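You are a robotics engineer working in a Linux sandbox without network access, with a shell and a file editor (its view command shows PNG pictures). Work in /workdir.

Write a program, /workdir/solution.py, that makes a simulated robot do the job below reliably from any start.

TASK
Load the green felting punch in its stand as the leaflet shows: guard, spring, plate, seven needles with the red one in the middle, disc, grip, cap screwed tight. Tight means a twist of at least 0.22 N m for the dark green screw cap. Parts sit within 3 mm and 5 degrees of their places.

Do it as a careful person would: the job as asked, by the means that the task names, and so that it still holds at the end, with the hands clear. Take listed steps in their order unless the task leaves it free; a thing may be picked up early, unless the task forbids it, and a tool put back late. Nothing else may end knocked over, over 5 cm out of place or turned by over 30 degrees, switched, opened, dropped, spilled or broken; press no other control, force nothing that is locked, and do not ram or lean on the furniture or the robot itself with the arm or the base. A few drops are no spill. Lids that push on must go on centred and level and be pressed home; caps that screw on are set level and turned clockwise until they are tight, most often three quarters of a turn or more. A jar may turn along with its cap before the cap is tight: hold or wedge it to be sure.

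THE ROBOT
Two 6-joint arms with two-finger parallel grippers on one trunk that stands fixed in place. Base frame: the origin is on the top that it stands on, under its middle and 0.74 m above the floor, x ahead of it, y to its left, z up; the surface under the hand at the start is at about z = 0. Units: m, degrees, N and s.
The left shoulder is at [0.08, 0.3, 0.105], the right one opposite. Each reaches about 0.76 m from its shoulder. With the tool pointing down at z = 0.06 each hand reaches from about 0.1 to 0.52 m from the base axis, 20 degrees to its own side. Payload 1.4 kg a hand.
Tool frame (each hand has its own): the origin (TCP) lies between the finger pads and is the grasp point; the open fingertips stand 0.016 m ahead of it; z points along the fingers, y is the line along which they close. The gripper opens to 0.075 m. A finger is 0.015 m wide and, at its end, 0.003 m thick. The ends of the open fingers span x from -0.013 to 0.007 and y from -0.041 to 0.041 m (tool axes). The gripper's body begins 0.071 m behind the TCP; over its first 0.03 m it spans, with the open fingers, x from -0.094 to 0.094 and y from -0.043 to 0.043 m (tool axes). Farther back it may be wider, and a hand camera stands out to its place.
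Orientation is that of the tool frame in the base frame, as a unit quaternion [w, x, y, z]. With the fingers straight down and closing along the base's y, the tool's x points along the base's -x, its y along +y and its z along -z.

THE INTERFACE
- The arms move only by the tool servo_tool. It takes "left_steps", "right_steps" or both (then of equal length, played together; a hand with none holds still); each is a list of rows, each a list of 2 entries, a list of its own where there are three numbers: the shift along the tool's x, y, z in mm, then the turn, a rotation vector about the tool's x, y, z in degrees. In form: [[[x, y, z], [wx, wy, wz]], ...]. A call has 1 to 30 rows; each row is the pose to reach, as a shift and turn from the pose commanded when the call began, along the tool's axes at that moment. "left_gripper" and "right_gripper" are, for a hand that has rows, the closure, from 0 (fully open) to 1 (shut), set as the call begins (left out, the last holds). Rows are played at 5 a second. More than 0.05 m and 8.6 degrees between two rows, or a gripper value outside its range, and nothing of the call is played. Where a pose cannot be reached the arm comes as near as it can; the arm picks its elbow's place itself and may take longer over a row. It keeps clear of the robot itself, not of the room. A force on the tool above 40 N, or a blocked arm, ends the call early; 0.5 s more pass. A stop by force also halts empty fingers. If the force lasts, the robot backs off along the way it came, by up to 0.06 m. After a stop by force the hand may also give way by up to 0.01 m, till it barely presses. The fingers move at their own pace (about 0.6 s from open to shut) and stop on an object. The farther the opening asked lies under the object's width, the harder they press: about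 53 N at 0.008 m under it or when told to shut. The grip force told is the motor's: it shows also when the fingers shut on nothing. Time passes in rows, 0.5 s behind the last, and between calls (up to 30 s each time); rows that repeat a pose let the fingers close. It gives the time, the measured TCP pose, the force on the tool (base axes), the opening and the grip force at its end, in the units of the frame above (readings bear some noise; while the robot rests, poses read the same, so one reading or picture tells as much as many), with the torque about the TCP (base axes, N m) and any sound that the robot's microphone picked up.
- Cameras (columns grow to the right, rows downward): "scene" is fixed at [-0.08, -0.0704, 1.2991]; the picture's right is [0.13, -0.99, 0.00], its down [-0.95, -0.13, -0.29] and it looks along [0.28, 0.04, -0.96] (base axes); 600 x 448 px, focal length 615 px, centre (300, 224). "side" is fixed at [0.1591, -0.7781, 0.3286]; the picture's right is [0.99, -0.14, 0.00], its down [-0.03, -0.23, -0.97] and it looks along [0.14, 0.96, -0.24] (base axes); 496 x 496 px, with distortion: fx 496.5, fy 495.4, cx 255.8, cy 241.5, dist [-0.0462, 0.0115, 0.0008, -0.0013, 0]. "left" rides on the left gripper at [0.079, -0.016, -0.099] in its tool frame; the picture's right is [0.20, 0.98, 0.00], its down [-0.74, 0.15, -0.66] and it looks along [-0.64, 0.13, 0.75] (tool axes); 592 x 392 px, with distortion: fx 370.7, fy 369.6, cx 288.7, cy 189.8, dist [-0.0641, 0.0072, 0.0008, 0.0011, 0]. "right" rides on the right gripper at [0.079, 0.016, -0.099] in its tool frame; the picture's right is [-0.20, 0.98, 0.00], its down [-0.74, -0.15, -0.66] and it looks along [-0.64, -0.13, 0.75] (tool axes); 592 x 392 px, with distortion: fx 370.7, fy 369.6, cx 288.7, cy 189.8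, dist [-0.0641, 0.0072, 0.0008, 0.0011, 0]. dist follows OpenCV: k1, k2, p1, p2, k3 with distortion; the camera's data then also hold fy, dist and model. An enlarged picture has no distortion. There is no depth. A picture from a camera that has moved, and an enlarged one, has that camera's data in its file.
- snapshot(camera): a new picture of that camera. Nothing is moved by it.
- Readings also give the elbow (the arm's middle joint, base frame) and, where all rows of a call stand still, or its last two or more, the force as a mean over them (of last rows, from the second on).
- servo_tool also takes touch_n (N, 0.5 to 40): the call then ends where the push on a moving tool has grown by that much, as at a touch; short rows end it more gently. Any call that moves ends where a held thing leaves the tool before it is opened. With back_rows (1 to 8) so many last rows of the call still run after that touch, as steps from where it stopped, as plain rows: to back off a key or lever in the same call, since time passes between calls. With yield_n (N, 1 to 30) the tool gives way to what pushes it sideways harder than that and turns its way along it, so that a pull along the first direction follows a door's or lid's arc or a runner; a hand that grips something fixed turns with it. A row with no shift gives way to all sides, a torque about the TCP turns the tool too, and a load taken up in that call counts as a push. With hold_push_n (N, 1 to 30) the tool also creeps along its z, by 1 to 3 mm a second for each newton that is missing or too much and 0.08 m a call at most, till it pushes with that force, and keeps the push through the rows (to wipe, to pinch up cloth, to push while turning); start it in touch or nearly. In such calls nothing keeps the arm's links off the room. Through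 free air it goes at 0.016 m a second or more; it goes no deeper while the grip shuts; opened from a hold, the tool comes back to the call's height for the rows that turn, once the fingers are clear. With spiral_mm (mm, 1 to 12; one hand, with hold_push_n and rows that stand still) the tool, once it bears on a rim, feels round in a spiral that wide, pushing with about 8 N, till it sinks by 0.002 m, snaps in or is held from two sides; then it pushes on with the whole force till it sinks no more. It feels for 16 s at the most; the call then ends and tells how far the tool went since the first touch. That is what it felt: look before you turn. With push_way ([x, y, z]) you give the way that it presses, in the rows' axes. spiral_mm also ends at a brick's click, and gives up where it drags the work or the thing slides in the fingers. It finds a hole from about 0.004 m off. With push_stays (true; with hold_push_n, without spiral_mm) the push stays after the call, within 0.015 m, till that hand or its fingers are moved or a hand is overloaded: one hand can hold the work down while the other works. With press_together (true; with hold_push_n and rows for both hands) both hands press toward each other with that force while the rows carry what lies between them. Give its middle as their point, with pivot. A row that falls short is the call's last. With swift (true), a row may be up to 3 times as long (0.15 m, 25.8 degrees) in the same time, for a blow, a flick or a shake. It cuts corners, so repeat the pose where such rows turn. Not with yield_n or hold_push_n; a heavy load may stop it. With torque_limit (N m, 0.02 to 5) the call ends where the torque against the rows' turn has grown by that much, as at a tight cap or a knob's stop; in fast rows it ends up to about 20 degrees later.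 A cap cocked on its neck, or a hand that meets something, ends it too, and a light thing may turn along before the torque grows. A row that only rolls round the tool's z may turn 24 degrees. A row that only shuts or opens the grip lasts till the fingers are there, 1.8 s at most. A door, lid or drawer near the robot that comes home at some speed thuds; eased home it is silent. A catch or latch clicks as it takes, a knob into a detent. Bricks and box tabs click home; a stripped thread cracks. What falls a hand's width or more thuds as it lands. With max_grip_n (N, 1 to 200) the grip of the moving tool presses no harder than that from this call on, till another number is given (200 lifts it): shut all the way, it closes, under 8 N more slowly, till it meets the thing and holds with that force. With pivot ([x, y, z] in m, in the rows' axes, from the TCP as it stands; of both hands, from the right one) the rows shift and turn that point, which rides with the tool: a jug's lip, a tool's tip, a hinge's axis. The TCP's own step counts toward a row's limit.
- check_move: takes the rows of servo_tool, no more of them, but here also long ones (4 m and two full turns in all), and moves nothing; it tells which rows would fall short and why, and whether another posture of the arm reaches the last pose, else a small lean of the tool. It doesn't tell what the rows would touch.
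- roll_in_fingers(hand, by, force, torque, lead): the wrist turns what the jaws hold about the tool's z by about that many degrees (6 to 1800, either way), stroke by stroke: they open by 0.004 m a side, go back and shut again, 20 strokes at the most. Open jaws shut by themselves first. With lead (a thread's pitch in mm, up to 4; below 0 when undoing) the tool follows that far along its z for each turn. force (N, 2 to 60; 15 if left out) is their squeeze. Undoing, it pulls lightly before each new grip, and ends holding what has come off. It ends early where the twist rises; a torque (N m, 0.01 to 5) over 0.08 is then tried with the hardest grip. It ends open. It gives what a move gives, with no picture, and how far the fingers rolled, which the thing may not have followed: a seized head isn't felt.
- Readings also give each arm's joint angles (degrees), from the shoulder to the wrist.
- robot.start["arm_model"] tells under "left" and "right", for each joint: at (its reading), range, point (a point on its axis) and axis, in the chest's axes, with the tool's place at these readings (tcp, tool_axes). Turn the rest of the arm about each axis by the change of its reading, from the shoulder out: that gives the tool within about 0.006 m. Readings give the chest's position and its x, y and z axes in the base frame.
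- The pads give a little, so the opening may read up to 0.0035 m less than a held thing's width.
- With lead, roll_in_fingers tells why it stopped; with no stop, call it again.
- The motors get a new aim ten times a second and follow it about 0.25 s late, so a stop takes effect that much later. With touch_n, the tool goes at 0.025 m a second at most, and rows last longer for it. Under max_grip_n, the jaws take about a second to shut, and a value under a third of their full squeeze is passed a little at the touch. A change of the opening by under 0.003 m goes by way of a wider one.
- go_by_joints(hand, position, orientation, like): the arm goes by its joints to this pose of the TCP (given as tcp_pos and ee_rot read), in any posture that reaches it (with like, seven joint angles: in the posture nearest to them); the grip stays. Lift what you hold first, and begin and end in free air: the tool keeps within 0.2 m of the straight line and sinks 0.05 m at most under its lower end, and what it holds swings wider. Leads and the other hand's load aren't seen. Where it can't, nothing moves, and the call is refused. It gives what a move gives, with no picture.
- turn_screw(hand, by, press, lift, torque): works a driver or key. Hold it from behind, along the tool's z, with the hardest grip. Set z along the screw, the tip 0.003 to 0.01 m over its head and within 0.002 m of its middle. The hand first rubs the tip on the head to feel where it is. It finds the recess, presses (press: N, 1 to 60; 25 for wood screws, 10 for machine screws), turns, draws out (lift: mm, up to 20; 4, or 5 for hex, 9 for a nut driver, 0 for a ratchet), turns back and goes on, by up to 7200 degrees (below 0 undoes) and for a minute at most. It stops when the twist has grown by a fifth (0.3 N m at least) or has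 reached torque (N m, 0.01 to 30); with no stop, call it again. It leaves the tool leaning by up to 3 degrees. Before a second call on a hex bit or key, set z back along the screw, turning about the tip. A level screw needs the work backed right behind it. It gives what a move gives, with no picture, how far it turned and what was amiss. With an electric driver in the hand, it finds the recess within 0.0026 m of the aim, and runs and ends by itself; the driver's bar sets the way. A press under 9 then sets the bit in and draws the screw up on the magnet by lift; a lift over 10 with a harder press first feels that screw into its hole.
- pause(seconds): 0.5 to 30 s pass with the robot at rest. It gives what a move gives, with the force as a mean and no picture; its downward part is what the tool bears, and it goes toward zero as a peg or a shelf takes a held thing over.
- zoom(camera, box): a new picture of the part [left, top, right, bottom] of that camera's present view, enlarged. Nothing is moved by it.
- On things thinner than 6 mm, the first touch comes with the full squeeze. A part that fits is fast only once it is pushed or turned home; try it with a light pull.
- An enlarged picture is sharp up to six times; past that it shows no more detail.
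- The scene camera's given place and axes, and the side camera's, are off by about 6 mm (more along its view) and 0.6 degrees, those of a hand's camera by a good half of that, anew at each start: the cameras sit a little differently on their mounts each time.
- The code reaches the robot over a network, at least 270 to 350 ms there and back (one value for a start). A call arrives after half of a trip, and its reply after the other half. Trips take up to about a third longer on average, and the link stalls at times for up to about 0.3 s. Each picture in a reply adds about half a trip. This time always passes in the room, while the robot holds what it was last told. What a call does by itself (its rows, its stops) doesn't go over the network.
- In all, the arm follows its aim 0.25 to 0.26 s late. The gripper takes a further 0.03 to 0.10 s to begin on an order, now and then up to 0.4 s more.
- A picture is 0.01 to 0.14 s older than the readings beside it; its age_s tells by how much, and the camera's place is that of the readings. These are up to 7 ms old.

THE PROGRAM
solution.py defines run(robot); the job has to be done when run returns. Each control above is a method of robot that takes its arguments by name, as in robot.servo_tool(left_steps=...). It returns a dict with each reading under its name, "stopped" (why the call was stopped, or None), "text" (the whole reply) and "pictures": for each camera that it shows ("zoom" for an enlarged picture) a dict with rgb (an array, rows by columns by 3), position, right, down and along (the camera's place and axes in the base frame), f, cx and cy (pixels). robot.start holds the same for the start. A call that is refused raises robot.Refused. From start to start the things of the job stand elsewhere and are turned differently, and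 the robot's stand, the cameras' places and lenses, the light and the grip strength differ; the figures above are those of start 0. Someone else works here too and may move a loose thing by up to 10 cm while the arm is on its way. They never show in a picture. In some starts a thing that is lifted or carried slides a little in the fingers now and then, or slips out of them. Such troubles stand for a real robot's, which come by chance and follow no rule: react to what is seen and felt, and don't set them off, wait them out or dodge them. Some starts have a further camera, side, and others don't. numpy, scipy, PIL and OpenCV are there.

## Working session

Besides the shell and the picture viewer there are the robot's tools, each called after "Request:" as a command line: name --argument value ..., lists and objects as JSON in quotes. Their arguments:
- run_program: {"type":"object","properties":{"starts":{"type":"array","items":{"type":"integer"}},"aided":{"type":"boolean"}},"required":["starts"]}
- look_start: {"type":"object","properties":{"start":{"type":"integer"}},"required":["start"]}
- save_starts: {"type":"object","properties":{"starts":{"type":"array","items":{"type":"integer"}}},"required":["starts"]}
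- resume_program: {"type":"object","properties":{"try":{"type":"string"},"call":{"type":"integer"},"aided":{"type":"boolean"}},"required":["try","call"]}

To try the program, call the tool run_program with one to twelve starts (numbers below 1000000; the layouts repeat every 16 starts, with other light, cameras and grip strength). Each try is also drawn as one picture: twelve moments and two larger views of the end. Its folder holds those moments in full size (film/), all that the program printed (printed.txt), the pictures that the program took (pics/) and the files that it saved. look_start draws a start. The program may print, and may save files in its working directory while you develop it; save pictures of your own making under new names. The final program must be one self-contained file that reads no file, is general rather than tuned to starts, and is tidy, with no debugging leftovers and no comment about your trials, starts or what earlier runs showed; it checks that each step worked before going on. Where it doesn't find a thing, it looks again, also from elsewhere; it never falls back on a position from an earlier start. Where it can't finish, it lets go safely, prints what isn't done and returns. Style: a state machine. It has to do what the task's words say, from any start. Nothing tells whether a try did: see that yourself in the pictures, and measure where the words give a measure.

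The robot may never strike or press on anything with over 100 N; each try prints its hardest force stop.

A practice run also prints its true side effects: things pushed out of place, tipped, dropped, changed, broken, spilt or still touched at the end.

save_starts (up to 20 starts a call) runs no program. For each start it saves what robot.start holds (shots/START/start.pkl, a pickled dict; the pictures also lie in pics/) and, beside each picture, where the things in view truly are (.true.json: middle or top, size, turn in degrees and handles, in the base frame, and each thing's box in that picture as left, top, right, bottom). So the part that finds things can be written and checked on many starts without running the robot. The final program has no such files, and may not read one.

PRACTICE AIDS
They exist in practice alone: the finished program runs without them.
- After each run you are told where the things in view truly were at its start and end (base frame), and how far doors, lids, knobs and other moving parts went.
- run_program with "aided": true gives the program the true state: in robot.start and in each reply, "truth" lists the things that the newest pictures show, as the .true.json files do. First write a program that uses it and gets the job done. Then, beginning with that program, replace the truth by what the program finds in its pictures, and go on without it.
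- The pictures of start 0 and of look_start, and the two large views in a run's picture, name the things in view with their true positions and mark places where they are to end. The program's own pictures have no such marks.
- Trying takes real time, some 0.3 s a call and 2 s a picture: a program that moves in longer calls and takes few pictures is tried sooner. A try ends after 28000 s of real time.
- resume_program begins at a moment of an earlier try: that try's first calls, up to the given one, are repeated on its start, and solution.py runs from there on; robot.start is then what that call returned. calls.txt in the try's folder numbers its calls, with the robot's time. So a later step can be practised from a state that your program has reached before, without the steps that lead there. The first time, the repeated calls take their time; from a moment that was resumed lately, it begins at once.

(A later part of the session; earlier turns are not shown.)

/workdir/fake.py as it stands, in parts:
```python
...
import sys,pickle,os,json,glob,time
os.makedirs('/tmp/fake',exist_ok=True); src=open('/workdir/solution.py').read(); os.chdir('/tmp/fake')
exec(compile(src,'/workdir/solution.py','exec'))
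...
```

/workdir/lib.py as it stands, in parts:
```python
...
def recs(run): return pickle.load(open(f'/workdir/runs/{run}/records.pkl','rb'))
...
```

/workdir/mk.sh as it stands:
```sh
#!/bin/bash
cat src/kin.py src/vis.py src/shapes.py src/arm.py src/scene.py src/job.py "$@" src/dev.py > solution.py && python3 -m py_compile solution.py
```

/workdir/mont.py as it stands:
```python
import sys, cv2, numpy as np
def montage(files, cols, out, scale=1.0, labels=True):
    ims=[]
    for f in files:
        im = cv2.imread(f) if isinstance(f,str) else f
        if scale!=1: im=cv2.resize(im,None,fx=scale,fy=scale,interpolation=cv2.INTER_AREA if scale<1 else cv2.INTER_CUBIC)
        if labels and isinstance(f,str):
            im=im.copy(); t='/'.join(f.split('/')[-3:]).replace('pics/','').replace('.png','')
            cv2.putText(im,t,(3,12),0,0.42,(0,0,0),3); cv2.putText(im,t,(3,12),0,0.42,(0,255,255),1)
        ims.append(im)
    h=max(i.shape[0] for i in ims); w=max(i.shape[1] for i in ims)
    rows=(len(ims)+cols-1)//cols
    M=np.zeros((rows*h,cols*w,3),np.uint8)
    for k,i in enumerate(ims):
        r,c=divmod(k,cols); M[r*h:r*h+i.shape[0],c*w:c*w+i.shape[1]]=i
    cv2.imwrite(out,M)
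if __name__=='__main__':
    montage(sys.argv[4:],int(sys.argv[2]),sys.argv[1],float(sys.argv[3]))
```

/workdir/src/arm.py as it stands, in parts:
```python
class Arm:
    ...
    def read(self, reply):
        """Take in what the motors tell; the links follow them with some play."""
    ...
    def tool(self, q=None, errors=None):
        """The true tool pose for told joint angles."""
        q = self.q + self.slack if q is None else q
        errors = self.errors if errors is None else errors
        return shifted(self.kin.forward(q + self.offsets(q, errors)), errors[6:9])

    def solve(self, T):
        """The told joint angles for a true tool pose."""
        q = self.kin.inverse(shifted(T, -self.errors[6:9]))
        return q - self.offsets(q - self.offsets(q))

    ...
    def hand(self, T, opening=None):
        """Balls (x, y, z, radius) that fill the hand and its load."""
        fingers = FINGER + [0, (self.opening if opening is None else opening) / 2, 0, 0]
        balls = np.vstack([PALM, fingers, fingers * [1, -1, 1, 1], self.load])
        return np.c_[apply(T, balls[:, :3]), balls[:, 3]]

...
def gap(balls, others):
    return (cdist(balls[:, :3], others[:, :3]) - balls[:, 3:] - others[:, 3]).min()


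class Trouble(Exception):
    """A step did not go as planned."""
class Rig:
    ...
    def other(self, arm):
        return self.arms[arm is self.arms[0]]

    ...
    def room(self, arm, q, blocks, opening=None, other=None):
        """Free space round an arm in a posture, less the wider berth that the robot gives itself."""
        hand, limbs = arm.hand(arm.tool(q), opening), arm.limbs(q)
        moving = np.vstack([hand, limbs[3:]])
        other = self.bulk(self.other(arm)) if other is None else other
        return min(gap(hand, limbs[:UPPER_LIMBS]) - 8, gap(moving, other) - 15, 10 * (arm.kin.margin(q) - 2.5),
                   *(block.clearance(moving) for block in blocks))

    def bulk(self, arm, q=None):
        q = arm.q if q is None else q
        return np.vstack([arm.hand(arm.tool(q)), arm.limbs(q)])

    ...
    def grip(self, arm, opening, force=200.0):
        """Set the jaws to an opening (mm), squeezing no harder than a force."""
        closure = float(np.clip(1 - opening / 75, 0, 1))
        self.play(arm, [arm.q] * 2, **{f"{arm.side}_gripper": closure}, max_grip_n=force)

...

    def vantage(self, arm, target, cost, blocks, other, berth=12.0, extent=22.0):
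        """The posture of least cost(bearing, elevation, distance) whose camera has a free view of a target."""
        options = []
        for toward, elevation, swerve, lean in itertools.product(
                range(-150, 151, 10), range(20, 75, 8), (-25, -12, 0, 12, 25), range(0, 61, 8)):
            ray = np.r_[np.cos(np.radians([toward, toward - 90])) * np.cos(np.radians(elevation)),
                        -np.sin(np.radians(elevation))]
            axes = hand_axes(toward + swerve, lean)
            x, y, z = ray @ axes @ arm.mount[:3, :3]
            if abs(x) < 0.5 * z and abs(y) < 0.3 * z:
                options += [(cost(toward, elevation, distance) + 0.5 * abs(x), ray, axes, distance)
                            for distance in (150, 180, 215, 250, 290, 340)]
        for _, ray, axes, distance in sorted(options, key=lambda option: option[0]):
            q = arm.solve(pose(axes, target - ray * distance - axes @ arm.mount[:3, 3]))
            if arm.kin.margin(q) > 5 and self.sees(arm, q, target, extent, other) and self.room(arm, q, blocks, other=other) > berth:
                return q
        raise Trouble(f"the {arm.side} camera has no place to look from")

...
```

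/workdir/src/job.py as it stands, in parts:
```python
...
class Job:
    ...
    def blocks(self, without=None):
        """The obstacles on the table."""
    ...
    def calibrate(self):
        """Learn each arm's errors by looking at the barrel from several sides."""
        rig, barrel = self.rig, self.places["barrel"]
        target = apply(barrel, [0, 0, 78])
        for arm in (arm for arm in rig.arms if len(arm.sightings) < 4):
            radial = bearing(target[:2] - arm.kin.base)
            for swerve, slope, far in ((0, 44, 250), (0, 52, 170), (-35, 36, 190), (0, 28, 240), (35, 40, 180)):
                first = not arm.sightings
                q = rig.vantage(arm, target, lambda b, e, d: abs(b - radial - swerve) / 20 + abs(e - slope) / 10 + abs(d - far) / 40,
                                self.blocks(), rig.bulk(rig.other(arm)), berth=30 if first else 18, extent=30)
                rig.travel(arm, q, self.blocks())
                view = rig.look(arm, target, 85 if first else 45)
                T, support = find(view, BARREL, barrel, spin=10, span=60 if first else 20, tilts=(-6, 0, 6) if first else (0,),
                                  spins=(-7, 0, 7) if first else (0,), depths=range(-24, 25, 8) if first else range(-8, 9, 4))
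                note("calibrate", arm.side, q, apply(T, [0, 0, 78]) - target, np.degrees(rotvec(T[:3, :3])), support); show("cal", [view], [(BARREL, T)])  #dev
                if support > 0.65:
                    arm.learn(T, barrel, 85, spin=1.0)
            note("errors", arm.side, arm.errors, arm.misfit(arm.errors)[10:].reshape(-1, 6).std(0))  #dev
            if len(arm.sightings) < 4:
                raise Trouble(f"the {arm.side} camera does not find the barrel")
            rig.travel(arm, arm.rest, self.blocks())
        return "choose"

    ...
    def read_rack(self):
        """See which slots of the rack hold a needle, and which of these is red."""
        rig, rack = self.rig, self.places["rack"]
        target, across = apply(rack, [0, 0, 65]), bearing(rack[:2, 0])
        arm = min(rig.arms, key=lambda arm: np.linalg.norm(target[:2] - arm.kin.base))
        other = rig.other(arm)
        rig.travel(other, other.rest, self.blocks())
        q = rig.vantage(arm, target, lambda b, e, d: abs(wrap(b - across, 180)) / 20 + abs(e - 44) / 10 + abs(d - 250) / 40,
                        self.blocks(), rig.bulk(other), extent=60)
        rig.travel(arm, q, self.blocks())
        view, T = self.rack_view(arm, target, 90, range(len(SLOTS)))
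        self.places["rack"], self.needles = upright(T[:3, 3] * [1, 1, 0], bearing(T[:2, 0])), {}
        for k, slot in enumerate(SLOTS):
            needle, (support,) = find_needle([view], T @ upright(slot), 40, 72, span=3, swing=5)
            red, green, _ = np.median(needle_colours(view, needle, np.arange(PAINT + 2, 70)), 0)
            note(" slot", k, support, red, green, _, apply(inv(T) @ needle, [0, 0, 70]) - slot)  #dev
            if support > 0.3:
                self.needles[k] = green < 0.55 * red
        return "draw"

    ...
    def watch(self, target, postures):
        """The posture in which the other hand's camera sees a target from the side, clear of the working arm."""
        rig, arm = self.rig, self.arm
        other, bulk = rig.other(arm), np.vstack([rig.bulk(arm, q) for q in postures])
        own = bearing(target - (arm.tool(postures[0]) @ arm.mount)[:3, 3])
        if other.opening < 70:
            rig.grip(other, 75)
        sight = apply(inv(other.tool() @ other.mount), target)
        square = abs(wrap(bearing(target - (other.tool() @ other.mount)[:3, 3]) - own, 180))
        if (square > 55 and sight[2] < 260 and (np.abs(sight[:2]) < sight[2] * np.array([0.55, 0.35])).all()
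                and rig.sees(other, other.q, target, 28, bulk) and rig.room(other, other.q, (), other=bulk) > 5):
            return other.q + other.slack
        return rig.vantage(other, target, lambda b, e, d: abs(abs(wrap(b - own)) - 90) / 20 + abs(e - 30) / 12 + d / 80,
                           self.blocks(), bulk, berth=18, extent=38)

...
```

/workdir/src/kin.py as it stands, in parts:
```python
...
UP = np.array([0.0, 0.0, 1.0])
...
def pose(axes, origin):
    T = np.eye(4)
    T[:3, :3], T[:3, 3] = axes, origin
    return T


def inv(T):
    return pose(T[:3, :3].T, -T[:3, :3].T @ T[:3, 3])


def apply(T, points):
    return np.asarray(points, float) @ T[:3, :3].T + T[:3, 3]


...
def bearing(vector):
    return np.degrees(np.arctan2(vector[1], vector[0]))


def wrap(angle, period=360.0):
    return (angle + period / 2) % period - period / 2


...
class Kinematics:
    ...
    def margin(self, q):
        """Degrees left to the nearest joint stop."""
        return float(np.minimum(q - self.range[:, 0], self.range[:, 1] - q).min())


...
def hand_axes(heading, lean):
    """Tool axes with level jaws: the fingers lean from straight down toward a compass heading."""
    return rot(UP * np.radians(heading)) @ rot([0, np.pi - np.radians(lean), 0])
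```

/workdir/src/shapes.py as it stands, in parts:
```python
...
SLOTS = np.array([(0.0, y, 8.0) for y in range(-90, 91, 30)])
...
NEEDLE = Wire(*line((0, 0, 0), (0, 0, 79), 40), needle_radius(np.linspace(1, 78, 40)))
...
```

```bash
cd /workdir && python3 - <<'E'
s=open('src/arm.py').read()
i=s.index('    def vantage(')
s=s[:i]+'''    def vantage(self, arm, targets, cost, blocks, other, berth=18.0, extent=30.0):
        """The posture of least cost(bearing, elevation, distance) whose camera has a free view of some points."""
        options, target = [], np.mean(targets, 0)
        for toward, elevation, swerve, lean in itertools.product(
                range(-150, 151, 10), range(20, 75, 8), (-25, -12, 0, 12, 25), range(0, 61, 8)):
            ray = np.r_[np.cos(np.radians([toward, toward - 90])) * np.cos(np.radians(elevation)),
                        -np.sin(np.radians(elevation))]
            axes = hand_axes(toward + swerve, lean)
            x, y, z = ray @ axes @ arm.mount[:3, :3]
            if abs(x) < 0.5 * z and abs(y) < 0.3 * z:
                options += [(cost(toward, elevation, distance) + 0.5 * abs(x), ray, axes, distance)
                            for distance in (150, 180, 215, 250, 290, 340)]
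        for _, ray, axes, distance in sorted(options, key=lambda option: option[0]):
            q = arm.solve(pose(axes, target - ray * distance - axes @ arm.mount[:3, 3]))
            if (arm.kin.margin(q) > 5 and all(self.sees(arm, q, point, extent, other) for point in targets)
                    and self.room(arm, q, blocks, other=other) > berth):
                return q
        raise Trouble(f"the {arm.side} camera has no place to look from")

    def sees(self, arm, q, target, extent, other):
        """Whether a target is well within a hand camera's picture, hidden neither by its fingers nor by the other arm."""
        T = arm.tool(q)
        x, y, z = apply(inv(T @ arm.mount), target)
        sight = np.linspace([*(T @ arm.mount)[:3, 3], 0], [*target, extent], 24)[5:]
        far = other[np.linalg.norm(other[:, :3] - target, axis=1) > 70]
        return abs(x) < 0.6 * z and abs(y) < 0.35 * z and gap(sight, np.vstack([arm.hand(T)[3:], far])) > 0
'''
open('src/arm.py','w').write(s)
s=open('src/job.py').read()
s=s.replace("q = rig.vantage(arm, target, lambda b, e, d: abs(b - radial","q = rig.vantage(arm, [target], lambda b, e, d: abs(b - radial").replace("berth=30 if first else 18, extent=30)","berth=30 if first else 18)")
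s=s.replace('''        q = rig.vantage(arm, target, lambda b, e, d: abs(wrap(b - across, 180)) / 20 + abs(e - 44) / 10 + abs(d - 250) / 40,
                        self.blocks(), rig.bulk(other), extent=60)''','''        rig.grip(arm, 14)
        q = rig.vantage(arm, apply(rack, SLOTS + UP * NEEDLE.high),
                        lambda b, e, d: abs(wrap(b - across, 180)) / 20 + abs(e - 40) / 10 + abs(d - 215) / 40,
                        self.blocks(), rig.bulk(other), extent=12)''')
s=s.replace('''        sight = apply(inv(other.tool() @ other.mount), target)
''','').replace('''        if (square > 55 and sight[2] < 260 and (np.abs(sight[:2]) < sight[2] * np.array([0.55, 0.35])).all()
                and rig.sees(other, other.q, target, 28, bulk) and rig.room(other, other.q, (), other=bulk) > 5):''','''        if (abs(wrap(bearing(sight) - own, 180)) > 55 and np.linalg.norm(sight) < 240
                and rig.sees(other, other.q, target, 28, bulk) and rig.room(other, other.q, (), other=bulk) > 5):''').replace("        square = abs(wrap(bearing(target - (other.tool() @ other.mount)[:3, 3]) - own, 180))\n","        sight = target - (other.tool() @ other.mount)[:3, 3]\n")
s=s.replace("rig.vantage(other, target,","rig.vantage(other, [target],").replace("bulk, berth=18, extent=38","bulk, extent=38")
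open('src/job.py','w').write(s)
E
./mk.sh && (python3 fake.py 0 1 2 3 5 6 > /tmp/f1.txt & sed 's#/tmp/fake#/tmp/fake2#g' fake.py > /tmp/fake2.py; python3 /tmp/fake2.py 8 9 10 11 12 13 14 15 > /tmp/f2.txt; wait; cat /tmp/f1.txt /tmp/f2.txt)
```

```text
0 615 831 10 guard 2.02 L(-20,20) spring 0.14 L(-70,20) plate 1.59 L(10,20) red n0.16 L(-40,20) n1 1.05 L(-40,20) n2 0.59 L(-40,20) n3 0.18 L(-30,20) n4 0.02 L(-30,20) n5 0.16 L(-30,20) n6 0.01 L(-20,20) disc 1.31 R(40,20) grip 2.24 R(70,25) cap 0.04 R(10,20) []
1 638 870 10 guard 1.27 R(100,20) spring 0.04 L(-30,20) plate 1.46 L(50,20) red n0.37 L(-20,20) n1 0.88 L(-20,20) n2 0.47 L(-20,20) n3 0.06 L(-10,20) n4 0.13 L(-10,20) n5 0.03 L(0,20) n6 0.15 L(0,20) disc 0.02 R(40,20) grip 0.54 R(30,20) cap 0.17 L(-70,20) []
2 647 873 10 guard 1.25 L(-50,20) spring 0.13 L(-60,20) plate 1.28 L(40,20) red n0.95 L(-20,20) n1 1.91 L(-20,20) n2 1.43 L(-20,20) n3 0.48 L(-20,20) n4 0.32 L(-20,20) n5 0.17 L(-20,20) n6 0.0 L(-20,20) disc 0.04 R(70,20) grip 1.47 R(80,20) cap 1.47 R(40,20) []
3 568 781 10 guard 1.29 L(0,20) spring 0.48 L(-70,20) plate 0.8 L(-50,20) red n0.34 L(-30,20) n1 1.18 L(-40,20) n2 0.73 L(-40,20) n3 0.06 L(-30,20) n4 0.1 L(-30,20) n5 0.06 L(-20,20) n6 0.13 L(-20,20) disc 0.3 R(20,20) grip 1.06 R(40,20) cap 0.15 L(-60,20) []
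5 626 857 11 guard 1.39 R(30,20) spring 0.02 L(-50,20) plate 1.13 L(10,20) red n1.22 L(-30,20) n1 1.74 R(40,20) n2 1.68 L(-30,20) n3 0.77 L(-30,20) n4 0.33 L(-30,20) n5 0.05 L(-30,20) n6 0.13 L(-20,20) disc 0.65 R(10,20) grip 1.31 R(10,20) cap 0.66 R(60,20) []
6 687 927 13 guard 0.09 L(-70,20) spring 0.79 L(-80,20) plate 1.63 L(-160,20) red n0.18 L(-30,20) n1 0.3 L(-40,20) n2 0.13 L(-40,20) n3 0.04 L(-30,20) n4 0.05 L(-20,20) n5 0.45 L(0,20) n6 0.5 L(-20,20) disc 0.16 R(80,20) grip 0.09 R(20,20) cap 4.61 R(20,10) []
8 695 937 10 guard 0.98 R(90,20) spring 0.07 L(-50,20) plate 1.53 L(-70,20) red n0.3 L(-30,20) n1 0.53 L(-40,20) n2 0.54 L(-40,20) n3 0.36 L(-30,20) n4 0.22 L(-20,20) n5 0.37 L(-20,20) n6 0.32 L(-10,20) disc 2.05 L(-40,20) grip 0.79 R(30,20) cap 0.37 L(-70,20) []
9 529 733 10 guard 0.16 L(-20,20) spring 0.99 L(-90,20) plate 1.04 L(50,20) red n0.23 L(-30,20) n1 0.52 L(-30,20) n2 0.39 L(-30,20) n3 0.05 L(-30,20) n4 0.15 L(-30,20) n5 0.04 L(-20,20) n6 0.05 L(-10,20) disc 0.16 R(30,20) grip 1.47 R(0,20) cap 0.07 R(40,20) []
carry the right camera has no place to look from
10 587 789 10 guard 1.18 L(-70,20) spring 0.16 L(-70,20) plate 2.75 L(40,20) red n1.13 R(40,20) n1 0.22 R(40,20) n2 0.67 R(40,20) n3 1.59 R(40,20) n4 2.06 R(40,20) n5 1.63 L(-30,25) ['[587] TROUBLE carry the right camera has no place to look from\n']
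11 539 741 10 guard 0.03 R(80,20) spring 0.06 L(-50,20) plate 1.61 L(40,20) red n1.01 L(-20,20) n1 1.99 L(-20,20) n2 1.5 L(-20,20) n3 0.53 L(-20,20) n4 0.3 L(-20,20) n5 0.15 L(-20,20) n6 0.01 L(-20,20) disc 0.12 R(10,20) grip 0.33 R(20,20) cap 4.97 R(90,5) []
12 554 762 10 guard 0.16 L(-70,20) spring 0.03 L(-60,20) plate 1.24 L(-60,20) red n0.15 L(-30,20) n1 0.91 L(-30,20) n2 0.47 L(-30,20) n3 0.01 L(-30,20) n4 0.16 L(-20,20) n5 0.03 L(-20,20) n6 0.11 L(-10,20) disc 0.76 R(40,20) grip 0.07 R(70,20) cap 1.25 R(20,20) []
13 554 768 11 guard 1.07 L(10,20) spring 0.76 L(-20,20) plate 1.23 L(-70,20) red n0.76 L(-30,20) n1 1.68 L(-30,20) n2 1.21 L(-30,20) n3 0.31 L(-30,20) n4 0.07 L(-30,20) n5 0.09 L(-30,20) n6 0.07 L(-20,20) disc 0.51 R(70,20) grip 0.83 R(20,20) cap 0.1 R(20,20) []
14 545 760 11 guard 1.49 R(110,20) spring 0.15 L(-70,20) plate 0.59 L(-60,20) red n0.19 L(-40,20) n1 0.92 L(-40,20) n2 0.5 L(-40,20) n3 0.13 L(-30,20) n4 0.04 L(-30,20) n5 0.12 L(-20,20) n6 0.07 L(-20,20) disc 0.0 R(20,20) grip 1.07 R(70,20) cap 0.03 R(70,20) []
15 592 815 10 guard 0.33 L(-50,20) spring 0.1 L(-50,20) plate 0.02 L(-10,20) red n1.84 L(-20,20) n1 2.02 R(40,20) n2 2.3 R(50,20) n3 1.35 L(-20,20) n4 0.86 L(-20,20) n5 0.48 L(-20,20) n6 0.35 L(-20,20) disc 1.35 R(100,20) grip 0.32 R(20,20) cap 0.12 R(70,20) []
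```

Request:
run_program --starts '[0,3]' --aided true

```text
start 0: the program ran to its end; ended at 1328 s after 1002 calls; force stops 0; side effects: none; picture: runs/012_start0/film.png
truly, at the start (base frame, m): clear guard tube middle [0.395, 0.05, 0.018], turned -106.0 degrees; guard spring middle [0.127, 0.062, 0.012], turned -66.0 degrees; white needle plate middle [0.171, 0.214, 0.013], turned -75.0 degrees; red topped needle middle [0.318, 0.086, 0.047], turned -4.0 degrees; yellow topped needle middle [0.316, 0.056, 0.047], turned -4.0 degrees; yellow topped needle middle [0.313, 0.026, 0.047], turned -4.0 degrees; yellow topped needle middle [0.327, 0.206, 0.047], turned -4.0 degrees; yellow topped needle middle [0.32, 0.116, 0.047], turned -4.0 degrees; black pressure disc middle [0.386, -0.07, 0.007], turned 136.0 degrees; orange grip ring middle [0.265, -0.167, 0.01], turned -101.0 degrees; dark green screw cap middle [0.318, -0.26, 0.022], turned -25.0 degrees; folded teal t-shirt middle [0.293, -0.424, 0.03], turned -89.0 degrees; folded teal t-shirt middle [0.299, -0.419, 0.01], turned -91.0 degrees; beech needle rack middle [0.318, 0.116, 0.023], turned -94.0 degrees; mended teal t-shirt middle [0.549, -0.417, 0.033], its own corners (two of the hem, then the upper outer ends) [[0.451, -0.443, 0.002], [0.542, -0.455, 0.002], [0.622, -0.484, 0.003], [0.508, -0.348, 0.003]], the middle of its top edge [0.651, -0.383, 0.009], 22% lying open; green punch barrel middle [0.265, -0.08, 0.07], turned -90.0 degrees
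truly, at the end (base frame, m): clear guard tube middle [0.265, -0.081, 0.038], turned -149.0 degrees; guard spring middle [0.265, -0.08, 0.067], turned -31.0 degrees; white needle plate middle [0.264, -0.08, 0.093], turned -152.0 degrees; red topped needle middle [0.265, -0.083, 0.062], turned -64.0 degrees; yellow topped needle middle [0.273, -0.087, 0.062], turned -63.0 degrees; yellow topped needle middle [0.265, -0.091, 0.062], turned -62.0 degrees; yellow topped needle middle [0.257, -0.087, 0.063], turned -76.0 degrees; yellow topped needle middle [0.273, -0.078, 0.062], turned -67.0 degrees; black pressure disc middle [0.264, -0.08, 0.109], turned 142.0 degrees; orange grip ring middle [0.265, -0.081, 0.07], turned -122.0 degrees; dark green screw cap middle [0.265, -0.08, 0.111], turned 11.0 degrees; folded teal t-shirt middle [0.293, -0.424, 0.03], turned -89.0 degrees; folded teal t-shirt middle [0.299, -0.419, 0.01], turned -91.0 degrees; mended teal t-shirt middle [0.549, -0.417, 0.033], its own corners (two of the hem, then the upper outer ends) [[0.451, -0.443, 0.002], [0.542, -0.455, 0.002], [0.622, -0.484, 0.003], [0.508, -0.348, 0.003]], the middle of its top edge [0.651, -0.383, 0.009], 22% lying open; green punch barrel middle [0.265, -0.08, 0.07], turned -90.0 degrees; beech needle rack middle [0.322, 0.116, 0.023], turned -94.0 degrees

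start 3: the program ran to its end; ended at 68 s after 48 calls; force stops 0; side effects: none; picture: runs/012_start3/film.png
truly, at the start (base frame, m): clear guard tube middle [0.194, 0.193, 0.018], turned -83.0 degrees; guard spring middle [0.188, 0.114, 0.012], turned -128.0 degrees; white needle plate middle [0.253, 0.206, 0.013], turned -9.0 degrees; yellow topped needle middle [0.338, 0.22, 0.047], turned -2.0 degrees; black pressure disc middle [0.259, -0.19, 0.007], turned 130.0 degrees; orange grip ring middle [0.119, -0.12, 0.01], turned -69.0 degrees; dark green screw cap middle [0.197, 0.014, 0.022], turned 94.0 degrees; beech needle rack middle [0.333, 0.13, 0.023], turned -92.0 degrees; punch leaflet middle [0.51, 0.111, 0.133], turned -85.0 degrees; folded teal t-shirt middle [0.293, -0.424, 0.03], turned -89.0 degrees; folded teal t-shirt middle [0.299, -0.419, 0.01], turned -91.0 degrees; mended teal t-shirt middle [0.549, -0.417, 0.033], its own corners (two of the hem, then the upper outer ends) [[0.451, -0.443, 0.002], [0.542, -0.455, 0.002], [0.622, -0.484, 0.003], [0.508, -0.348, 0.003]], the middle of its top edge [0.651, -0.383, 0.009], 22% lying open; green punch barrel middle [0.265, -0.08, 0.07], turned -90.0 degrees
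truly, at the end (base frame, m): clear guard tube middle [0.194, 0.193, 0.018], turned -83.0 degrees; guard spring middle [0.188, 0.114, 0.012], turned -128.0 degrees; white needle plate middle [0.253, 0.206, 0.013], turned -9.0 degrees; red topped needle middle [0.334, 0.1, 0.047], turned -2.0 degrees; yellow topped needle middle [0.334, 0.07, 0.047], turned -2.0 degrees; yellow topped needle middle [0.333, 0.04, 0.047], turned -2.0 degrees; yellow topped needle middle [0.338, 0.22, 0.047], turned -2.0 degrees; yellow topped needle middle [0.335, 0.13, 0.047], turned -2.0 degrees; black pressure disc middle [0.259, -0.19, 0.007], turned 130.0 degrees; orange grip ring middle [0.119, -0.12, 0.01], turned -69.0 degrees; dark green screw cap middle [0.197, 0.014, 0.022], turned 94.0 degrees; green punch barrel middle [0.265, -0.08, 0.07], turned -90.0 degrees; beech needle rack middle [0.333, 0.13, 0.023], turned -92.0 degrees; folded teal t-shirt middle [0.293, -0.424, 0.03], turned -89.0 degrees; folded teal t-shirt middle [0.299, -0.419, 0.01], turned -91.0 degrees; punch leaflet middle [0.51, 0.111, 0.133], turned -85.0 degrees
calibrate the right camera does not find the barrel
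```

```bash
cd /workdir; grep -v "trim\|register" runs/012_start0/notes.txt | sed -n '19,125p' | cut -c1-200; tail -9 runs/012_start3/notes.txt
```

```text
[50] STATE pick guard t 71.4
[50] grasp plan guard 2.02 left (-20, 20)
[55] seen guard [ 0.21  0.85 -2.41] 0.02 0.89
[61] at grasp [ 0.3  -0.19  0.56]
[62] gripped 33.3
[63] STATE carry guard t 92.2
[69] STATE insert guard t 103.2
[72] measure guard foot [ -1.14   0.79 101.73] tilt [ 0.18 -0.39] change [ 0.16  0.2  -0.28] [0.72 0.75] TRUE [-1.  1.] t1 z[0.102, 0.137]
[75] measure guard foot [-0.63 -0.04 94.79] tilt [ 0.15 -0.23] change [-0.08  0.08  0.05] [0.73 0.76] TRUE [-1.  0.] t1 z[0.095, 0.13]
[76] lowered [-0.66  0.01 82.79] [ 4.4 -8.1  3.1]
[78] measure guard foot [-0.6  -0.01 82.75] tilt [ 0.12 -0.17] change [ 0.02 -0.06 -0.04] [0.76 0.69] TRUE [-1.  0.] t1 z[0.083, 0.118]
[79] lowered [-0.71  0.18 62.53] [ 3.8 -8.4  2.4]
[81] measure guard foot [-0.73  0.05 62.71] tilt [ 0.18 -0.34] change [0.01 0.03 0.03] [0.76 0.75] TRUE [-1.  0.] t1 z[0.062, 0.098]
[84] measure guard foot [-0.41  0.34 62.56] tilt [-0.   -0.47] change [-0.05  0.1   0.09] [0.76 0.76] TRUE [0. 1.] t1 z[0.062, 0.098]
[94] measure guard foot [-0.01  0.3  62.66] tilt [-0.32 -0.57] change [-0.02  0.04  0.02] [0.77 0.82] TRUE [0. 1.] t1 z[0.062, 0.098]
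[96] STATE check guard t 136.6
[98] placed guard [ 0.  0. 20.] 0.0 [0. 0.] TRUE [ 0. -1.] t0 z[0.02, 0.055]
[98] STATE choose spring t 136.6
[98] STATE pick spring t 136.6
[98] grasp plan spring 0.14 left (-70, 20)
[103] seen spring [-2.07  2.21  4.08] 1.44 0.66
[108] at grasp [ 0.3  -0.    0.37]
[109] gripped 32.2
[110] STATE carry spring t 157.8
[116] STATE insert spring t 166.5
[119] measure spring foot [ -0.97   0.76 107.01] tilt [-0.04 -0.  ] change [-0.58  0.8   1.25] [0.62 0.51] TRUE [-1.  1.] t0 z[0.107, 0.132]
[122] measure spring foot [ 0.7   0.14 99.2 ] tilt [-0.08  0.56] change [-0.02  0.07  0.08] [0.61 0.53] TRUE [1. 0.] t0 z[0.099, 0.124]
[129] measure spring foot [ 0.16 -0.06 97.03] tilt [0.17 1.01] change [ 0.24 -0.13  0.21] [0.61 0.52] TRUE [0. 0.] t0 z[0.097, 0.121]
[130] lowered [-0.01  0.29 78.35] [ 3.  -6.4  3.8]
[132] measure spring foot [ 0.15  0.14 77.88] tilt [-0.57  0.91] change [ 0.24 -0.04 -0.13] [0.63 0.51] TRUE [0. 1.] t0 z[0.078, 0.102]
[134] STATE check spring t 189.8
[136] placed spring [ 1.74 -0.82 54.54] 2.01 [0.49 0.44] TRUE [0. 0.] t0 z[0.055, 0.079]
[136] STATE choose plate t 189.8
[136] STATE pick plate t 189.8
[136] grasp plan plate 1.59 left (10, 20)
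[141] seen plate [-1.39  2.01  0.18] 0.74 0.93
[144] at grasp [-0.08 -0.31 -0.17]
[145] gripped 38.1
[146] STATE carry plate t 208.7
[150] STATE insert plate t 215.5
[153] measure plate foot [ -0.79  -0.4  104.03] tilt [-0.31 -0.79] change [ 1.06 -1.82  0.11] [0.77 0.79] TRUE [-1.  0.] t1 z[0.104, 0.13]
[156] measure plate foot [-1.13  0.39 91.56] tilt [ 0.24 -0.62] change [ 0.03 -0.1  -0.  ] [0.79 0.86] TRUE [-1.  1.] t1 z[0.091, 0.117]
[166] measure plate foot [-0.14  0.33 95.55] tilt [-0.26 -0.25] change [-0.05  0.07  0.06] [0.79 0.8 ] TRUE [0. 1.] t1 z[0.095, 0.121]
[167] lowered [-0.22  0.44 80.65] [ 3.4 -7.4  3.8]
[169] measure plate foot [ 0.05  0.26 80.18] tilt [-0.42 -0.09] change [ 0.21 -0.29 -0.2 ] [0.8 0.8] TRUE [0. 1.] t1 z[0.08, 0.106]
[171] STATE check plate t 242.5
[173] placed plate [ 0.02  0.35 79.98] 0.26 [0.87 0.78] TRUE [0. 1.] t0 z[0.08, 0.105]
[173] STATE choose red needle t 242.5
[173] STATE read_rack red needle t 242.5
[179] rack left [ 2.72  1.48 -2.72] 0.38 0.0 0.78
[179]  slot 0 0.72 228.98 190.96 49.66 [ 0.04  0.09 78.75]
[179]  slot 1 0.71 230.03 193.7 52.3 [ 0.03  0.1  79.  ]
[179]  slot 2 0.67 190.73 59.52 50.83 [-0.   -0.03 79.  ]
[179]  slot 3 0.7 238.55 200.26 54.76 [ 0.01 -0.16 79.  ]
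[179]  slot 4 0.7 230.06 191.55 51.47 [ 0.04 -0.15 79.  ]
[179]  slot 5 0.68 218.94 180.94 48.28 [ 0.08 -0.17 79.  ]
[179]  slot 6 0.68 205.64 169.11 44.12 [ 0.1  -0.15 79.  ]
[179] STATE draw red needle t 254.3
[179] grasp plan red needle 0.16 left (-40, 20)
[184] rack left [-1.36 -1.23 -3.42] 0.39 0.01 0.76
[184] needle 2 [ 0.07  0.14 79.25] 0.41 0.8
[186] at grasp [-0.33 -0.29 -0.12]
[187] gripped 0.7
[188] STATE carry red needle t 271.9
[194] STATE insert red needle t 281.8
[197] measure red needle foot [ -1.59   1.65 113.26] tilt [ 0.47 -0.46] change [-0.78  1.2   2.75] [0.72 0.72] TRUE [-1.  1.] t1 z[0.106, 0.185]
[200] measure red needle foot [ -2.76   4.12 107.54] tilt [ 0.27 -0.21] change [-0.12  0.16  0.  ] [0.71 0.71] TRUE [-3.  3.] t1 z[0.1, 0.179]
[209] measure red needle foot [  0.34  -0.87 103.33] tilt [-0.07 -0.39] change [-0.06  0.08  0.  ] [0.68 0.78] TRUE [ 1. -1.] t1 z[0.095, 0.174]
[213] measure red needle foot [  0.24   0.17 103.33] tilt [-0.12 -0.38] change [-0. -0.  0.] [0.67 0.78] TRUE [0. 0.] t1 z[0.095, 0.175]
[214] lowered [ 0.68 -0.64 88.49] [ 4.5 -8.5  5.2]
[216] measure red needle foot [ 0.44 -0.63 87.84] tilt [ 0.23 -0.99] change [-0.13  0.17  0.  ] [0.71 0.79] TRUE [ 1. -1.] t1 z[0.08, 0.159]
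[226] measure red needle foot [ 0.07  0.44 89.9 ] tilt [ 0.04 -0.94] change [-0.06  0.08  0.  ] [0.73 0.8 ] TRUE [0. 0.] t1 z[0.082, 0.161]
[227] lowered [ 0.12  0.35 67.65] [ 4.6 -8.7  3.3]
[229] measure red needle foot [-0.37 -0.63 67.46] tilt [ 1.03 -0.78] change [-0.53 -0.58 -0.01] [0.77 0.82] TRUE [ 1. -1.] t2 z[0.06, 0.139]
[239] measure red needle foot [-0.47  0.4  68.33] tilt [ 0.82 -0.71] change [ 0. -0.  0.] [0.75 0.8 ] TRUE [1. 0.] t2 z[0.06, 0.14]
[241] STATE check red needle t 339.4
[243] placed red needle [ 0.  0. 23.] 0.0 [0.37 0.33] TRUE [ 1. -1.] t2 z[0.023, 0.102]
[243] STATE choose needle 1 t 339.4
[243] STATE draw needle 1 t 339.4
[243] grasp plan needle 1 1.0 left (-40, 20)
[248] rack left [-1.   -1.24 -1.1 ] 0.57 0.0 0.61
[248] needle 0 [ 0.26  0.53 78.73] 1.4 0.76
[251] at grasp [-0.32 -0.04  0.3 ]
[252] gripped 0.7
[253] STATE carry needle 1 t 357.7
[259] STATE insert needle 1 t 364.9
[262] measure needle 1 foot [ -0.85   0.91 106.88] tilt [ 1.   -1.64] change [-0.58  0.77 -0.99] [0.66 0.78] TRUE [ 0. -0.] t2 z[0.099, 0.178]
[265] measure needle 1 foot [-0.45  0.69 99.24] tilt [ 0.28 -0.63] change [0.03 0.15 0.  ] [0.64 0.79] TRUE [ 0. -0.] t1 z[0.091, 0.171]
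[275] measure needle 1 foot [  0.36  -0.73 104.94] tilt [-0.17  0.23] change [ 0.06 -0.08  0.  ] [0.64 0.79] TRUE [ 0. -1.] t1 z[0.097, 0.176]
[281] measure needle 1 foot [  0.38  -0.7  103.27] tilt [-0.12  0.15] change [ 0. -0.  0.] [0.65 0.8 ] TRUE [ 0. -1.] t1 z[0.095, 0.174]
[290] measure needle 1 foot [ -0.15   0.19 103.99] tilt [-0.22  0.7 ] change [-0.08 -0.09  0.  ] [0.64 0.8 ] TRUE [0. 1.] t1 z[0.096, 0.175]
[291] lowered [-0.37  0.62 91.21] [ 4.9 -8.4  5.4]
[293] measure needle 1 foot [-0.46  0.73 90.87] tilt [-0.03  0.33] change [-0.06  0.08  0.25] [0.64 0.8 ] TRUE [-1.  1.] t0 z[0.083, 0.162]
[303] measure needle 1 foot [-0.1   0.24 89.9 ] tilt [-0.14  0.54] change [ 0. -0.  0.] [0.67 0.79] TRUE [0. 1.] t1 z[0.082, 0.161]
[304] lowered [-0.37  0.69 71.93] [ 4.6 -7.8  4.7]
[306] measure needle 1 foot [-0.41  0.85 71.5 ] tilt [-0.1   0.06] change [ 0.03  0.15 -0.  ] [0.72 0.83] TRUE [-1.  1.] t0 z[0.064, 0.143]
[309] measure needle 1 foot [ 0.15 -0.53 72.57] tilt [-0.15  0.5 ] change [-0.03 -0.31  0.  ] [0.68 0.84] TRUE [ 0. -0.] t1 z[0.065, 0.144]
[311] STATE check needle 1 t 428.7
[313] placed needle 1 [-0.  0. 23.] 0.0 [0.51 0.42] TRUE [ 1. -1.] t2 z[0.023, 0.102]
[313] STATE choose needle 2 t 428.7
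[313] STATE draw needle 2 t 428.7
[313] grasp plan needle 2 0.55 left (-40, 20)
[318] rack left [-0.08 -1.03 -2.  ] 0.86 0.0 0.57
[318] needle 1 [ 0.31  0.62 78.98] 1.4 0.79
[320] at grasp [0.26 0.27 0.16]
[321] gripped 0.7
[322] STATE carry needle 2 t 446.6
[31] errors left [-0.06  0.21  0.43  0.87 -1.56  3.49  6.79  5.29 -1.14  0.02] [1.   0.8  0.32 0.19 0.1  0.22]
[36] calibrate right [ 49.23 -10.05 102.89  79.35  88.24 -12.65] [  1.   -11.77  -6.83] [-2.8   2.76  2.99] 0.65
[39] calibrate right [ 49.86  13.29  86.52  80.18  90.   -12.14] [  3.68 -13.25   1.52] [-3.97  3.36 -2.22] 0.56
[42] calibrate right [ 56.15   0.03 108.1   71.87  90.    34.15] [ 4.71 -8.77 -3.64] [-2.35  3.1   2.46] 0.64
[45] calibrate right [ 48.38 -18.41 122.83  60.01  86.28 -13.11] [ 3.07 -8.27 -9.14] [-2.51  2.5   2.26] 0.69
[48] calibrate right [ 46.49   5.77 103.5   74.03  89.36 -47.45] [-1.42 -1.17  2.96] [-0.27  0.28  0.69] 0.77
[48] errors right [ -0.06  -0.15  -1.31  -2.01   0.55   2.26 -15.15  -0.11  -4.23  -0.01] [0.84 0.26 0.02 0.12 0.1  0.21]
[48] TROUBLE calibrate the right camera does not find the barrel
[48] real 86.94 cpu 9.11
```

```bash
cd /workdir && grep -v "trim\|register" runs/012_start0/notes.txt | grep "rack\|placed needle\|TROUBLE\|STOP\|SOUND" | cut -c1-200; grep -v "trim" runs/012_start0/notes.txt | sed -n '/STATE pick disc/,$p' | grep -v "register.*0\.[78][0-9]*$" | cut -c1-200; sed -n '/^\[265\]/,/^\[291\]/p' runs/012_start0/notes.txt | grep trim
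```

```text
[173] STATE read_rack red needle t 242.5
[179] rack left [ 2.72  1.48 -2.72] 0.38 0.0 0.78
[184] rack left [-1.36 -1.23 -3.42] 0.39 0.01 0.76
[248] rack left [-1.   -1.24 -1.1 ] 0.57 0.0 0.61
[313] placed needle 1 [-0.  0. 23.] 0.0 [0.51 0.42] TRUE [ 1. -1.] t2 z[0.023, 0.102]
[318] rack left [-0.08 -1.03 -2.  ] 0.86 0.0 0.57
[361] placed needle 2 [ 0.  0. 23.] 0.0 [0.46 0.42] TRUE [ 1. -1.] t2 z[0.023, 0.102]
[366] rack left [ 0.77 -1.18 -2.84] 0.78 0.0 0.77
[474] placed needle 3 [-0.02  0.04 23.  ] 0.0 [0.43 0.44] TRUE [ 1. -1.] t2 z[0.023, 0.102]
[479] rack left [ 0.53 -1.1  -2.94] 1.01 0.0 0.76
[543] placed needle 4 [-0.03 -0.   23.  ] 0.0 [0.49 0.42] TRUE [ 1. -1.] t2 z[0.023, 0.102]
[548] rack left [ 1.45 -1.06 -2.66] 0.45 0.0 0.81
[688] placed needle 5 [-0.02 -0.04 23.  ] 0.0 [0.46 0.44] TRUE [-0. -0.] t1 z[0.023, 0.102]
[693] rack left [ 2.64 -0.27 -2.76] 0.22 0.0 0.81
[841] placed needle 6 [-0.15  0.26 23.  ] 0.0 [0.5  0.32] TRUE [ 1. -2.] t1 z[0.023, 0.102]
[841] STATE pick disc t 1099.7
[841] grasp plan disc 1.31 right (40, 20)
[848] seen disc [-3.8   0.43  0.14] 0.34 0.86
[855] at grasp [-0.66 -0.06  0.05]
[856] gripped 31.4
[857] STATE carry disc t 1128.6
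[864] STATE insert disc t 1140.9
[866]   register right [-1.39  0.33 -0.25] 0.66
[867] measure disc foot [ -1.26   0.35 119.13] tilt [-0.08 -0.19] change [-0.21 -0.23  0.96] [0.74 0.64] TRUE [-1.  0.] t0 z[0.119, 0.133]
[869]   register right [0.03 0.25 0.58] 0.62
[870]   register left [-0.03  0.19 -0.09] 0.68
[870] measure disc foot [  0.29   1.39 109.71] tilt [-0.03  0.17] change [-0.12 -0.07  0.06] [0.72 0.64] TRUE [1. 1.] t0 z[0.11, 0.124]
[876]   register right [ 0.02 -0.34 -0.48] 0.64
[877]   register left [-0.07  0.31 -0.08] 0.69
[877] measure disc foot [  0.09  -0.32 107.48] tilt [-0.27  0.31] change [ 0.06  0.07 -0.05] [0.7  0.66] TRUE [ 0. -1.] t1 z[0.107, 0.122]
[878] lowered [  0.16  -0.24 102.78] [1.8 1.4 2. ]
[879]   register right [0.1  0.14 0.15] 0.63
[880] measure disc foot [  0.17  -0.2  102.99] tilt [-0.23  0.34] change [-0.1  -0.1   0.06] [0.64 0.62] TRUE [ 1. -1.] t1 z[0.103, 0.117]
[882] STATE check disc t 1163.5
[883]   register right [-0.32 -0.48  0.16] 0.67
[884]   register left [ 0.11 -0.02 -0.14] 0.67
[884] placed disc [  0.14  -0.29 101.82] 0.23 [0.76 0.72] TRUE [ 1. -1.] t0 z[0.102, 0.116]
[884] STATE choose grip t 1163.5
[884] STATE pick grip t 1163.5
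[884] grasp plan grip 2.24 right (70, 25)
[889] seen grip [-3.32  0.47 -1.4 ] 0.46 0.85
[892] at grasp [-0.39 -0.27  0.09]
[893] gripped 48.8
[894] STATE carry grip t 1181.7
[900] STATE insert grip t 1189.8
[902]   register right [-2.04  0.31 -0.44] 0.64
[903] measure grip foot [ -1.73   0.95 130.49] tilt [0.2  0.01] change [0.35 0.42 0.44] [0.71 0.72] TRUE [-2.  0.] t0 z[0.131, 0.151]
[905]   register right [ 0.48  0.49 -0.57] 0.62
[906] measure grip foot [ -0.46  -0.07 119.86] tilt [0.07 0.05] change [-0.27 -0.24  0.25] [0.68 0.71] TRUE [ 0. -1.] t0 z[0.12, 0.14]
[907] lowered [-0.83 -0.51 96.87] [2.  4.4 2.8]
[908]   register right [0.05 0.12 0.83] 0.48
[909]   register left [ 0.36 -0.46 -0.65] 0.62
[909] measure grip foot [-1.09 -0.61 97.85] tilt [0.2  0.16] change [-0.31 -0.23  0.15] [0.75 0.7 ] TRUE [ 0. -1.] t0 z[0.097, 0.118]
[911]   register right [-0.16 -0.3   0.29] 0.49
[912]   register left [ 0.05 -0.4   0.23] 0.64
[912] measure grip foot [ 0.08 -0.28 98.04] tilt [-0.23  0.11] change [ 0.12  0.08 -0.05] [0.73 0.74] TRUE [ 1. -1.] t1 z[0.097, 0.118]
[913] lowered [-0.31 -0.55 83.26] [0.3 0.2 3.1]
[914]   register right [-0.4  -0.04  0.33] 0.58
[915]   register left [ 0.6  -0.21 -0.54] 0.62
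[915] measure grip foot [-0.11 -0.24 83.01] tilt [-0.04  0.42] change [ 0.6   0.35 -0.58] [0.6  0.71] TRUE [ 1. -1.] t1 z[0.083, 0.103]
[916] lowered [-0.07 -0.18 60.97] [-0.7 -0.4  2.9]
[917]   register right [ 0.52  0.98 -0.61] 0.59
[918]   register left [-0.58  0.74  0.93] 0.53
[918] measure grip foot [-0.28  0.39 61.28] tilt [-0.32 -0.1 ] change [-0.73 -0.4   0.92] [0.61 0.69] TRUE [ 1. -1.] t1 z[0.06, 0.081]
[920] STATE check grip t 1218.9
[922]   register left [ 0.16  0.26 -0.16] 0.64
[922] placed grip [-0.23  0.35 60.21] 0.43 [0.83 0.83] TRUE [ 1. -1.] t0 z[0.06, 0.08]
[922] STATE choose cap t 1218.9
[922] STATE pick cap t 1218.9
[922] grasp plan cap 0.04 right (10, 20)
[927] seen cap [-6.39 -0.94  2.54] 0.08 0.91
[930] at grasp [ 0.24 -0.04  0.62]
[931] gripped 48.1
[932] STATE carry cap t 1238.2
[938] STATE insert cap t 1246.8
[940]   register right [-2.36  0.57  0.19] 0.68
[941] measure cap foot [ -0.27   2.68 126.26] tilt [1.3  3.76] change [ 2.24  2.49 -3.95] [0.47 0.61] TRUE [0. 2.] t1 z[0.126, 0.171]
[944] measure cap foot [  0.36  -1.14 120.62] tilt [-1.41 -0.44] change [ 0.03 -0.07  0.02] [0.53 0.71] TRUE [ 0. -3.] t3 z[0.119, 0.166]
[948] measure cap foot [ -0.27   0.06 120.89] tilt [-1.1  -1.47] change [-0.02  0.16  0.02] [0.54 0.78] TRUE [ 0. -2.] t3 z[0.119, 0.166]
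[950] measure cap foot [ -0.29   0.01 120.88] tilt [-1.03 -1.41] change [ 0.04  0.02 -0.05] [0.53 0.8 ] TRUE [ 0. -2.] t3 z[0.119, 0.166]
[952] measure cap foot [ -0.28  -0.01 120.84] tilt [-1.   -1.52] change [-0.    0.03 -0.01] [0.51 0.8 ] TRUE [ 0. -2.] t3 z[0.119, 0.166]
[953] lowered [ -0.32  -0.46 107.68] [2.5 4.6 3. ]
[954]   register right [-0.22 -0.08 -0.65] 0.59
[955] measure cap foot [ -0.64  -0.64 107.09] tilt [-0.82 -1.82] change [-0.1  -0.1   0.05] [0.49 0.8 ] TRUE [ 0. -3.] t3 z[0.105, 0.153]
[964]   register right [0.15 0.01 0.75] 0.58
[965] measure cap foot [  0.76   0.33 107.79] tilt [-0.74 -2.66] change [ 0.63  0.59 -0.33] [0.42 0.51] TRUE [ 0. -2.] t3 z[0.106, 0.154]
[974]   register right [ 0.88 -1.02 -0.1 ] 0.62
[975] measure cap foot [  0.9   -1.48 107.07] tilt [-1.66 -0.17] change [-0.47 -0.81  0.34] [0.5  0.72] TRUE [ 1. -3.] t2 z[0.105, 0.152]
[984]   register right [-0.76  1.09  0.03] 0.57
[985]   register left [-0.11 -0.22  0.04] 0.69
[985] measure cap foot [ -1.01   0.23 108.56] tilt [0.05 0.14] change [-0.37 -0.2   0.14] [0.52 0.68] TRUE [ 0. -1.] t3 z[0.107, 0.154]
[989] lowered [ 0.09  0.04 96.38] [3.1 4.1 2.7]
[990]   register right [-0.09 -0.19 -1.61] 0.63
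[991]   register left [-0.78 -0.03  0.74] 0.53
[991] measure cap foot [-0.41 -0.2  94.93] tilt [ 1.06 -0.73] change [-0.4  -0.05  0.17] [0.53 0.56] TRUE [ 0. -2.] t3 z[0.093, 0.141]
[992] lowered [-0.7  -0.53 89.12] [2.  4.5 3.6]
[993]   register right [0.35 0.4  0.75] 0.69
[994] measure cap foot [-0.52 -0.49 90.09] tilt [ 0.65 -0.11] change [-0.17 -0.36  0.22] [0.51 0.56] TRUE [ 0. -2.] t4 z[0.088, 0.136]
[996] STATE check cap t 1317.3
[998] placed cap [-0.54  0.21 88.95] 2.27 [0.59 0.57] TRUE [0. 0.] t0 z[0.089, 0.133]
[998] STATE choose  t 1317.3
[998] STATE tighten  t 1317.3
[998] STATE clear  t 1317.3
[1002] real 4521.68 cpu 54.22
[265]    trim [ 0.45 -0.69  4.26 -0.63 -0.28 -0.05] [ 0.   -0.46 -0.19  0.    0.    0.  ]
[266]    trim [ 0.49 -0.77 -5.19  0.5   0.31 -0.05] [ 0.    0.86 -0.21  0.    0.    0.  ]
[267]    trim [ 0.48 -0.73 -1.8   0.17  0.14 -0.05] [ 0.    0.4  -0.21  0.    0.    0.  ]
[268]    trim [ 0.51 -0.8   3.05 -0.53 -0.23 -0.05] [ 0.   -0.27 -0.22  0.    0.    0.  ]
[269]    trim [-0.36  0.87  0.14 -0.    0.04 -0.05] [ 0.   -0.18  0.23  0.    0.    0.  ]
[270]    trim [-0.33  0.82  0.13  0.03  0.06 -0.05] [ 0.   -0.17  0.22  0.    0.    0.  ]
[271]    trim [ 0.52 -0.82  1.63 -0.24 -0.08 -0.05] [ 0.    0.   -0.24  0.    0.    0.  ]
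[272]    trim [ 0.55 -0.86  1.73 -0.25 -0.08 -0.05] [ 0.    0.   -0.26  0.    0.    0.  ]
[275]    trim [-0.36  0.73 -1.44  0.23  0.17 -0.05] [0.   0.   0.21 0.   0.   0.  ]
[276]    trim [ 0.67 -1.21  2.58 -0.4  -0.17 -0.06] [ 0.   -0.13 -0.33  0.    0.    0.  ]
[277]    trim [ 0.74 -1.34  0.47 -0.1  -0.01 -0.06] [ 0.    0.2  -0.37  0.    0.    0.  ]
[278]    trim [ 0.34 -0.57 -0.24  0.08  0.08 -0.06] [ 0.    0.15 -0.16  0.    0.    0.  ]
[281]    trim [-0.38  0.7   0.23  0.15  0.12 -0.06] [ 0.   -0.16  0.19  0.    0.    0.  ]
[282]    trim [ 0.57 -1.09  2.46 -0.24 -0.09 -0.07] [ 0.   -0.13 -0.29  0.    0.    0.  ]
[283]    trim [ 0.41 -0.8   2.96 -0.09 -0.01 -0.07] [ 0.   -0.25 -0.21  0.    0.    0.  ]
[284]    trim [ 0.33 -0.63  3.96 -0.1  -0.01 -0.07] [ 0.   -0.42 -0.16  0.    0.    0.  ]
[285]    trim [ 0.33 -0.64 -0.63  0.41  0.25 -0.07] [ 0.    0.23 -0.18  0.    0.    0.  ]
[286]    trim [-0.17  0.31  1.92  0.16  0.12 -0.07] [ 0.   -0.31  0.09  0.    0.    0.  ]
[287]    trim [ 0.4  -0.78  0.62  0.28  0.18 -0.07] [ 0.   0.  -0.2  0.   0.   0. ]
```

```bash
cd /workdir && cat > a13.py <<'E'
from lib import *
import matplotlib; matplotlib.use('Agg'); import matplotlib.pyplot as plt
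fig,ax=plt.subplots(2,6,figsize=(20,8))
for run in sys.argv[1:]:
  R=recs(run)
  for side,m in (('left','o'),('right','x')):
    P=[r for r in R if r['kind']=='pulse' and r['side']==side]
    for j in range(6):
        a=np.array([(r['amp'][j],r['d'][j],np.sign(r['amp'][j])*r['travel'][j],r['kicked'].sum()) for r in P if r['kicked'][j] or r['amp'][j]==0])
        if len(a): ax[0,j].scatter(a[:,0],a[:,1],marker=m,s=14); ax[1,j].scatter(a[:,2],a[:,1],marker=m,s=14)
for j in range(6): ax[1,j].plot([-.7,.7],[-.7,.7]); ax[0,j].grid(); ax[1,j].grid()
plt.tight_layout(); plt.savefig('v/a.png',dpi=80)
E
python3 a13.py 012_start0
```

```text
Traceback (most recent call last):
  File "/workdir/a13.py", line 2, in <module>
    import matplotlib; matplotlib.use('Agg'); import matplotlib.pyplot as plt
    ^^^^^^^^^^^^^^^^^
ModuleNotFoundError: No module named 'matplotlib'
```

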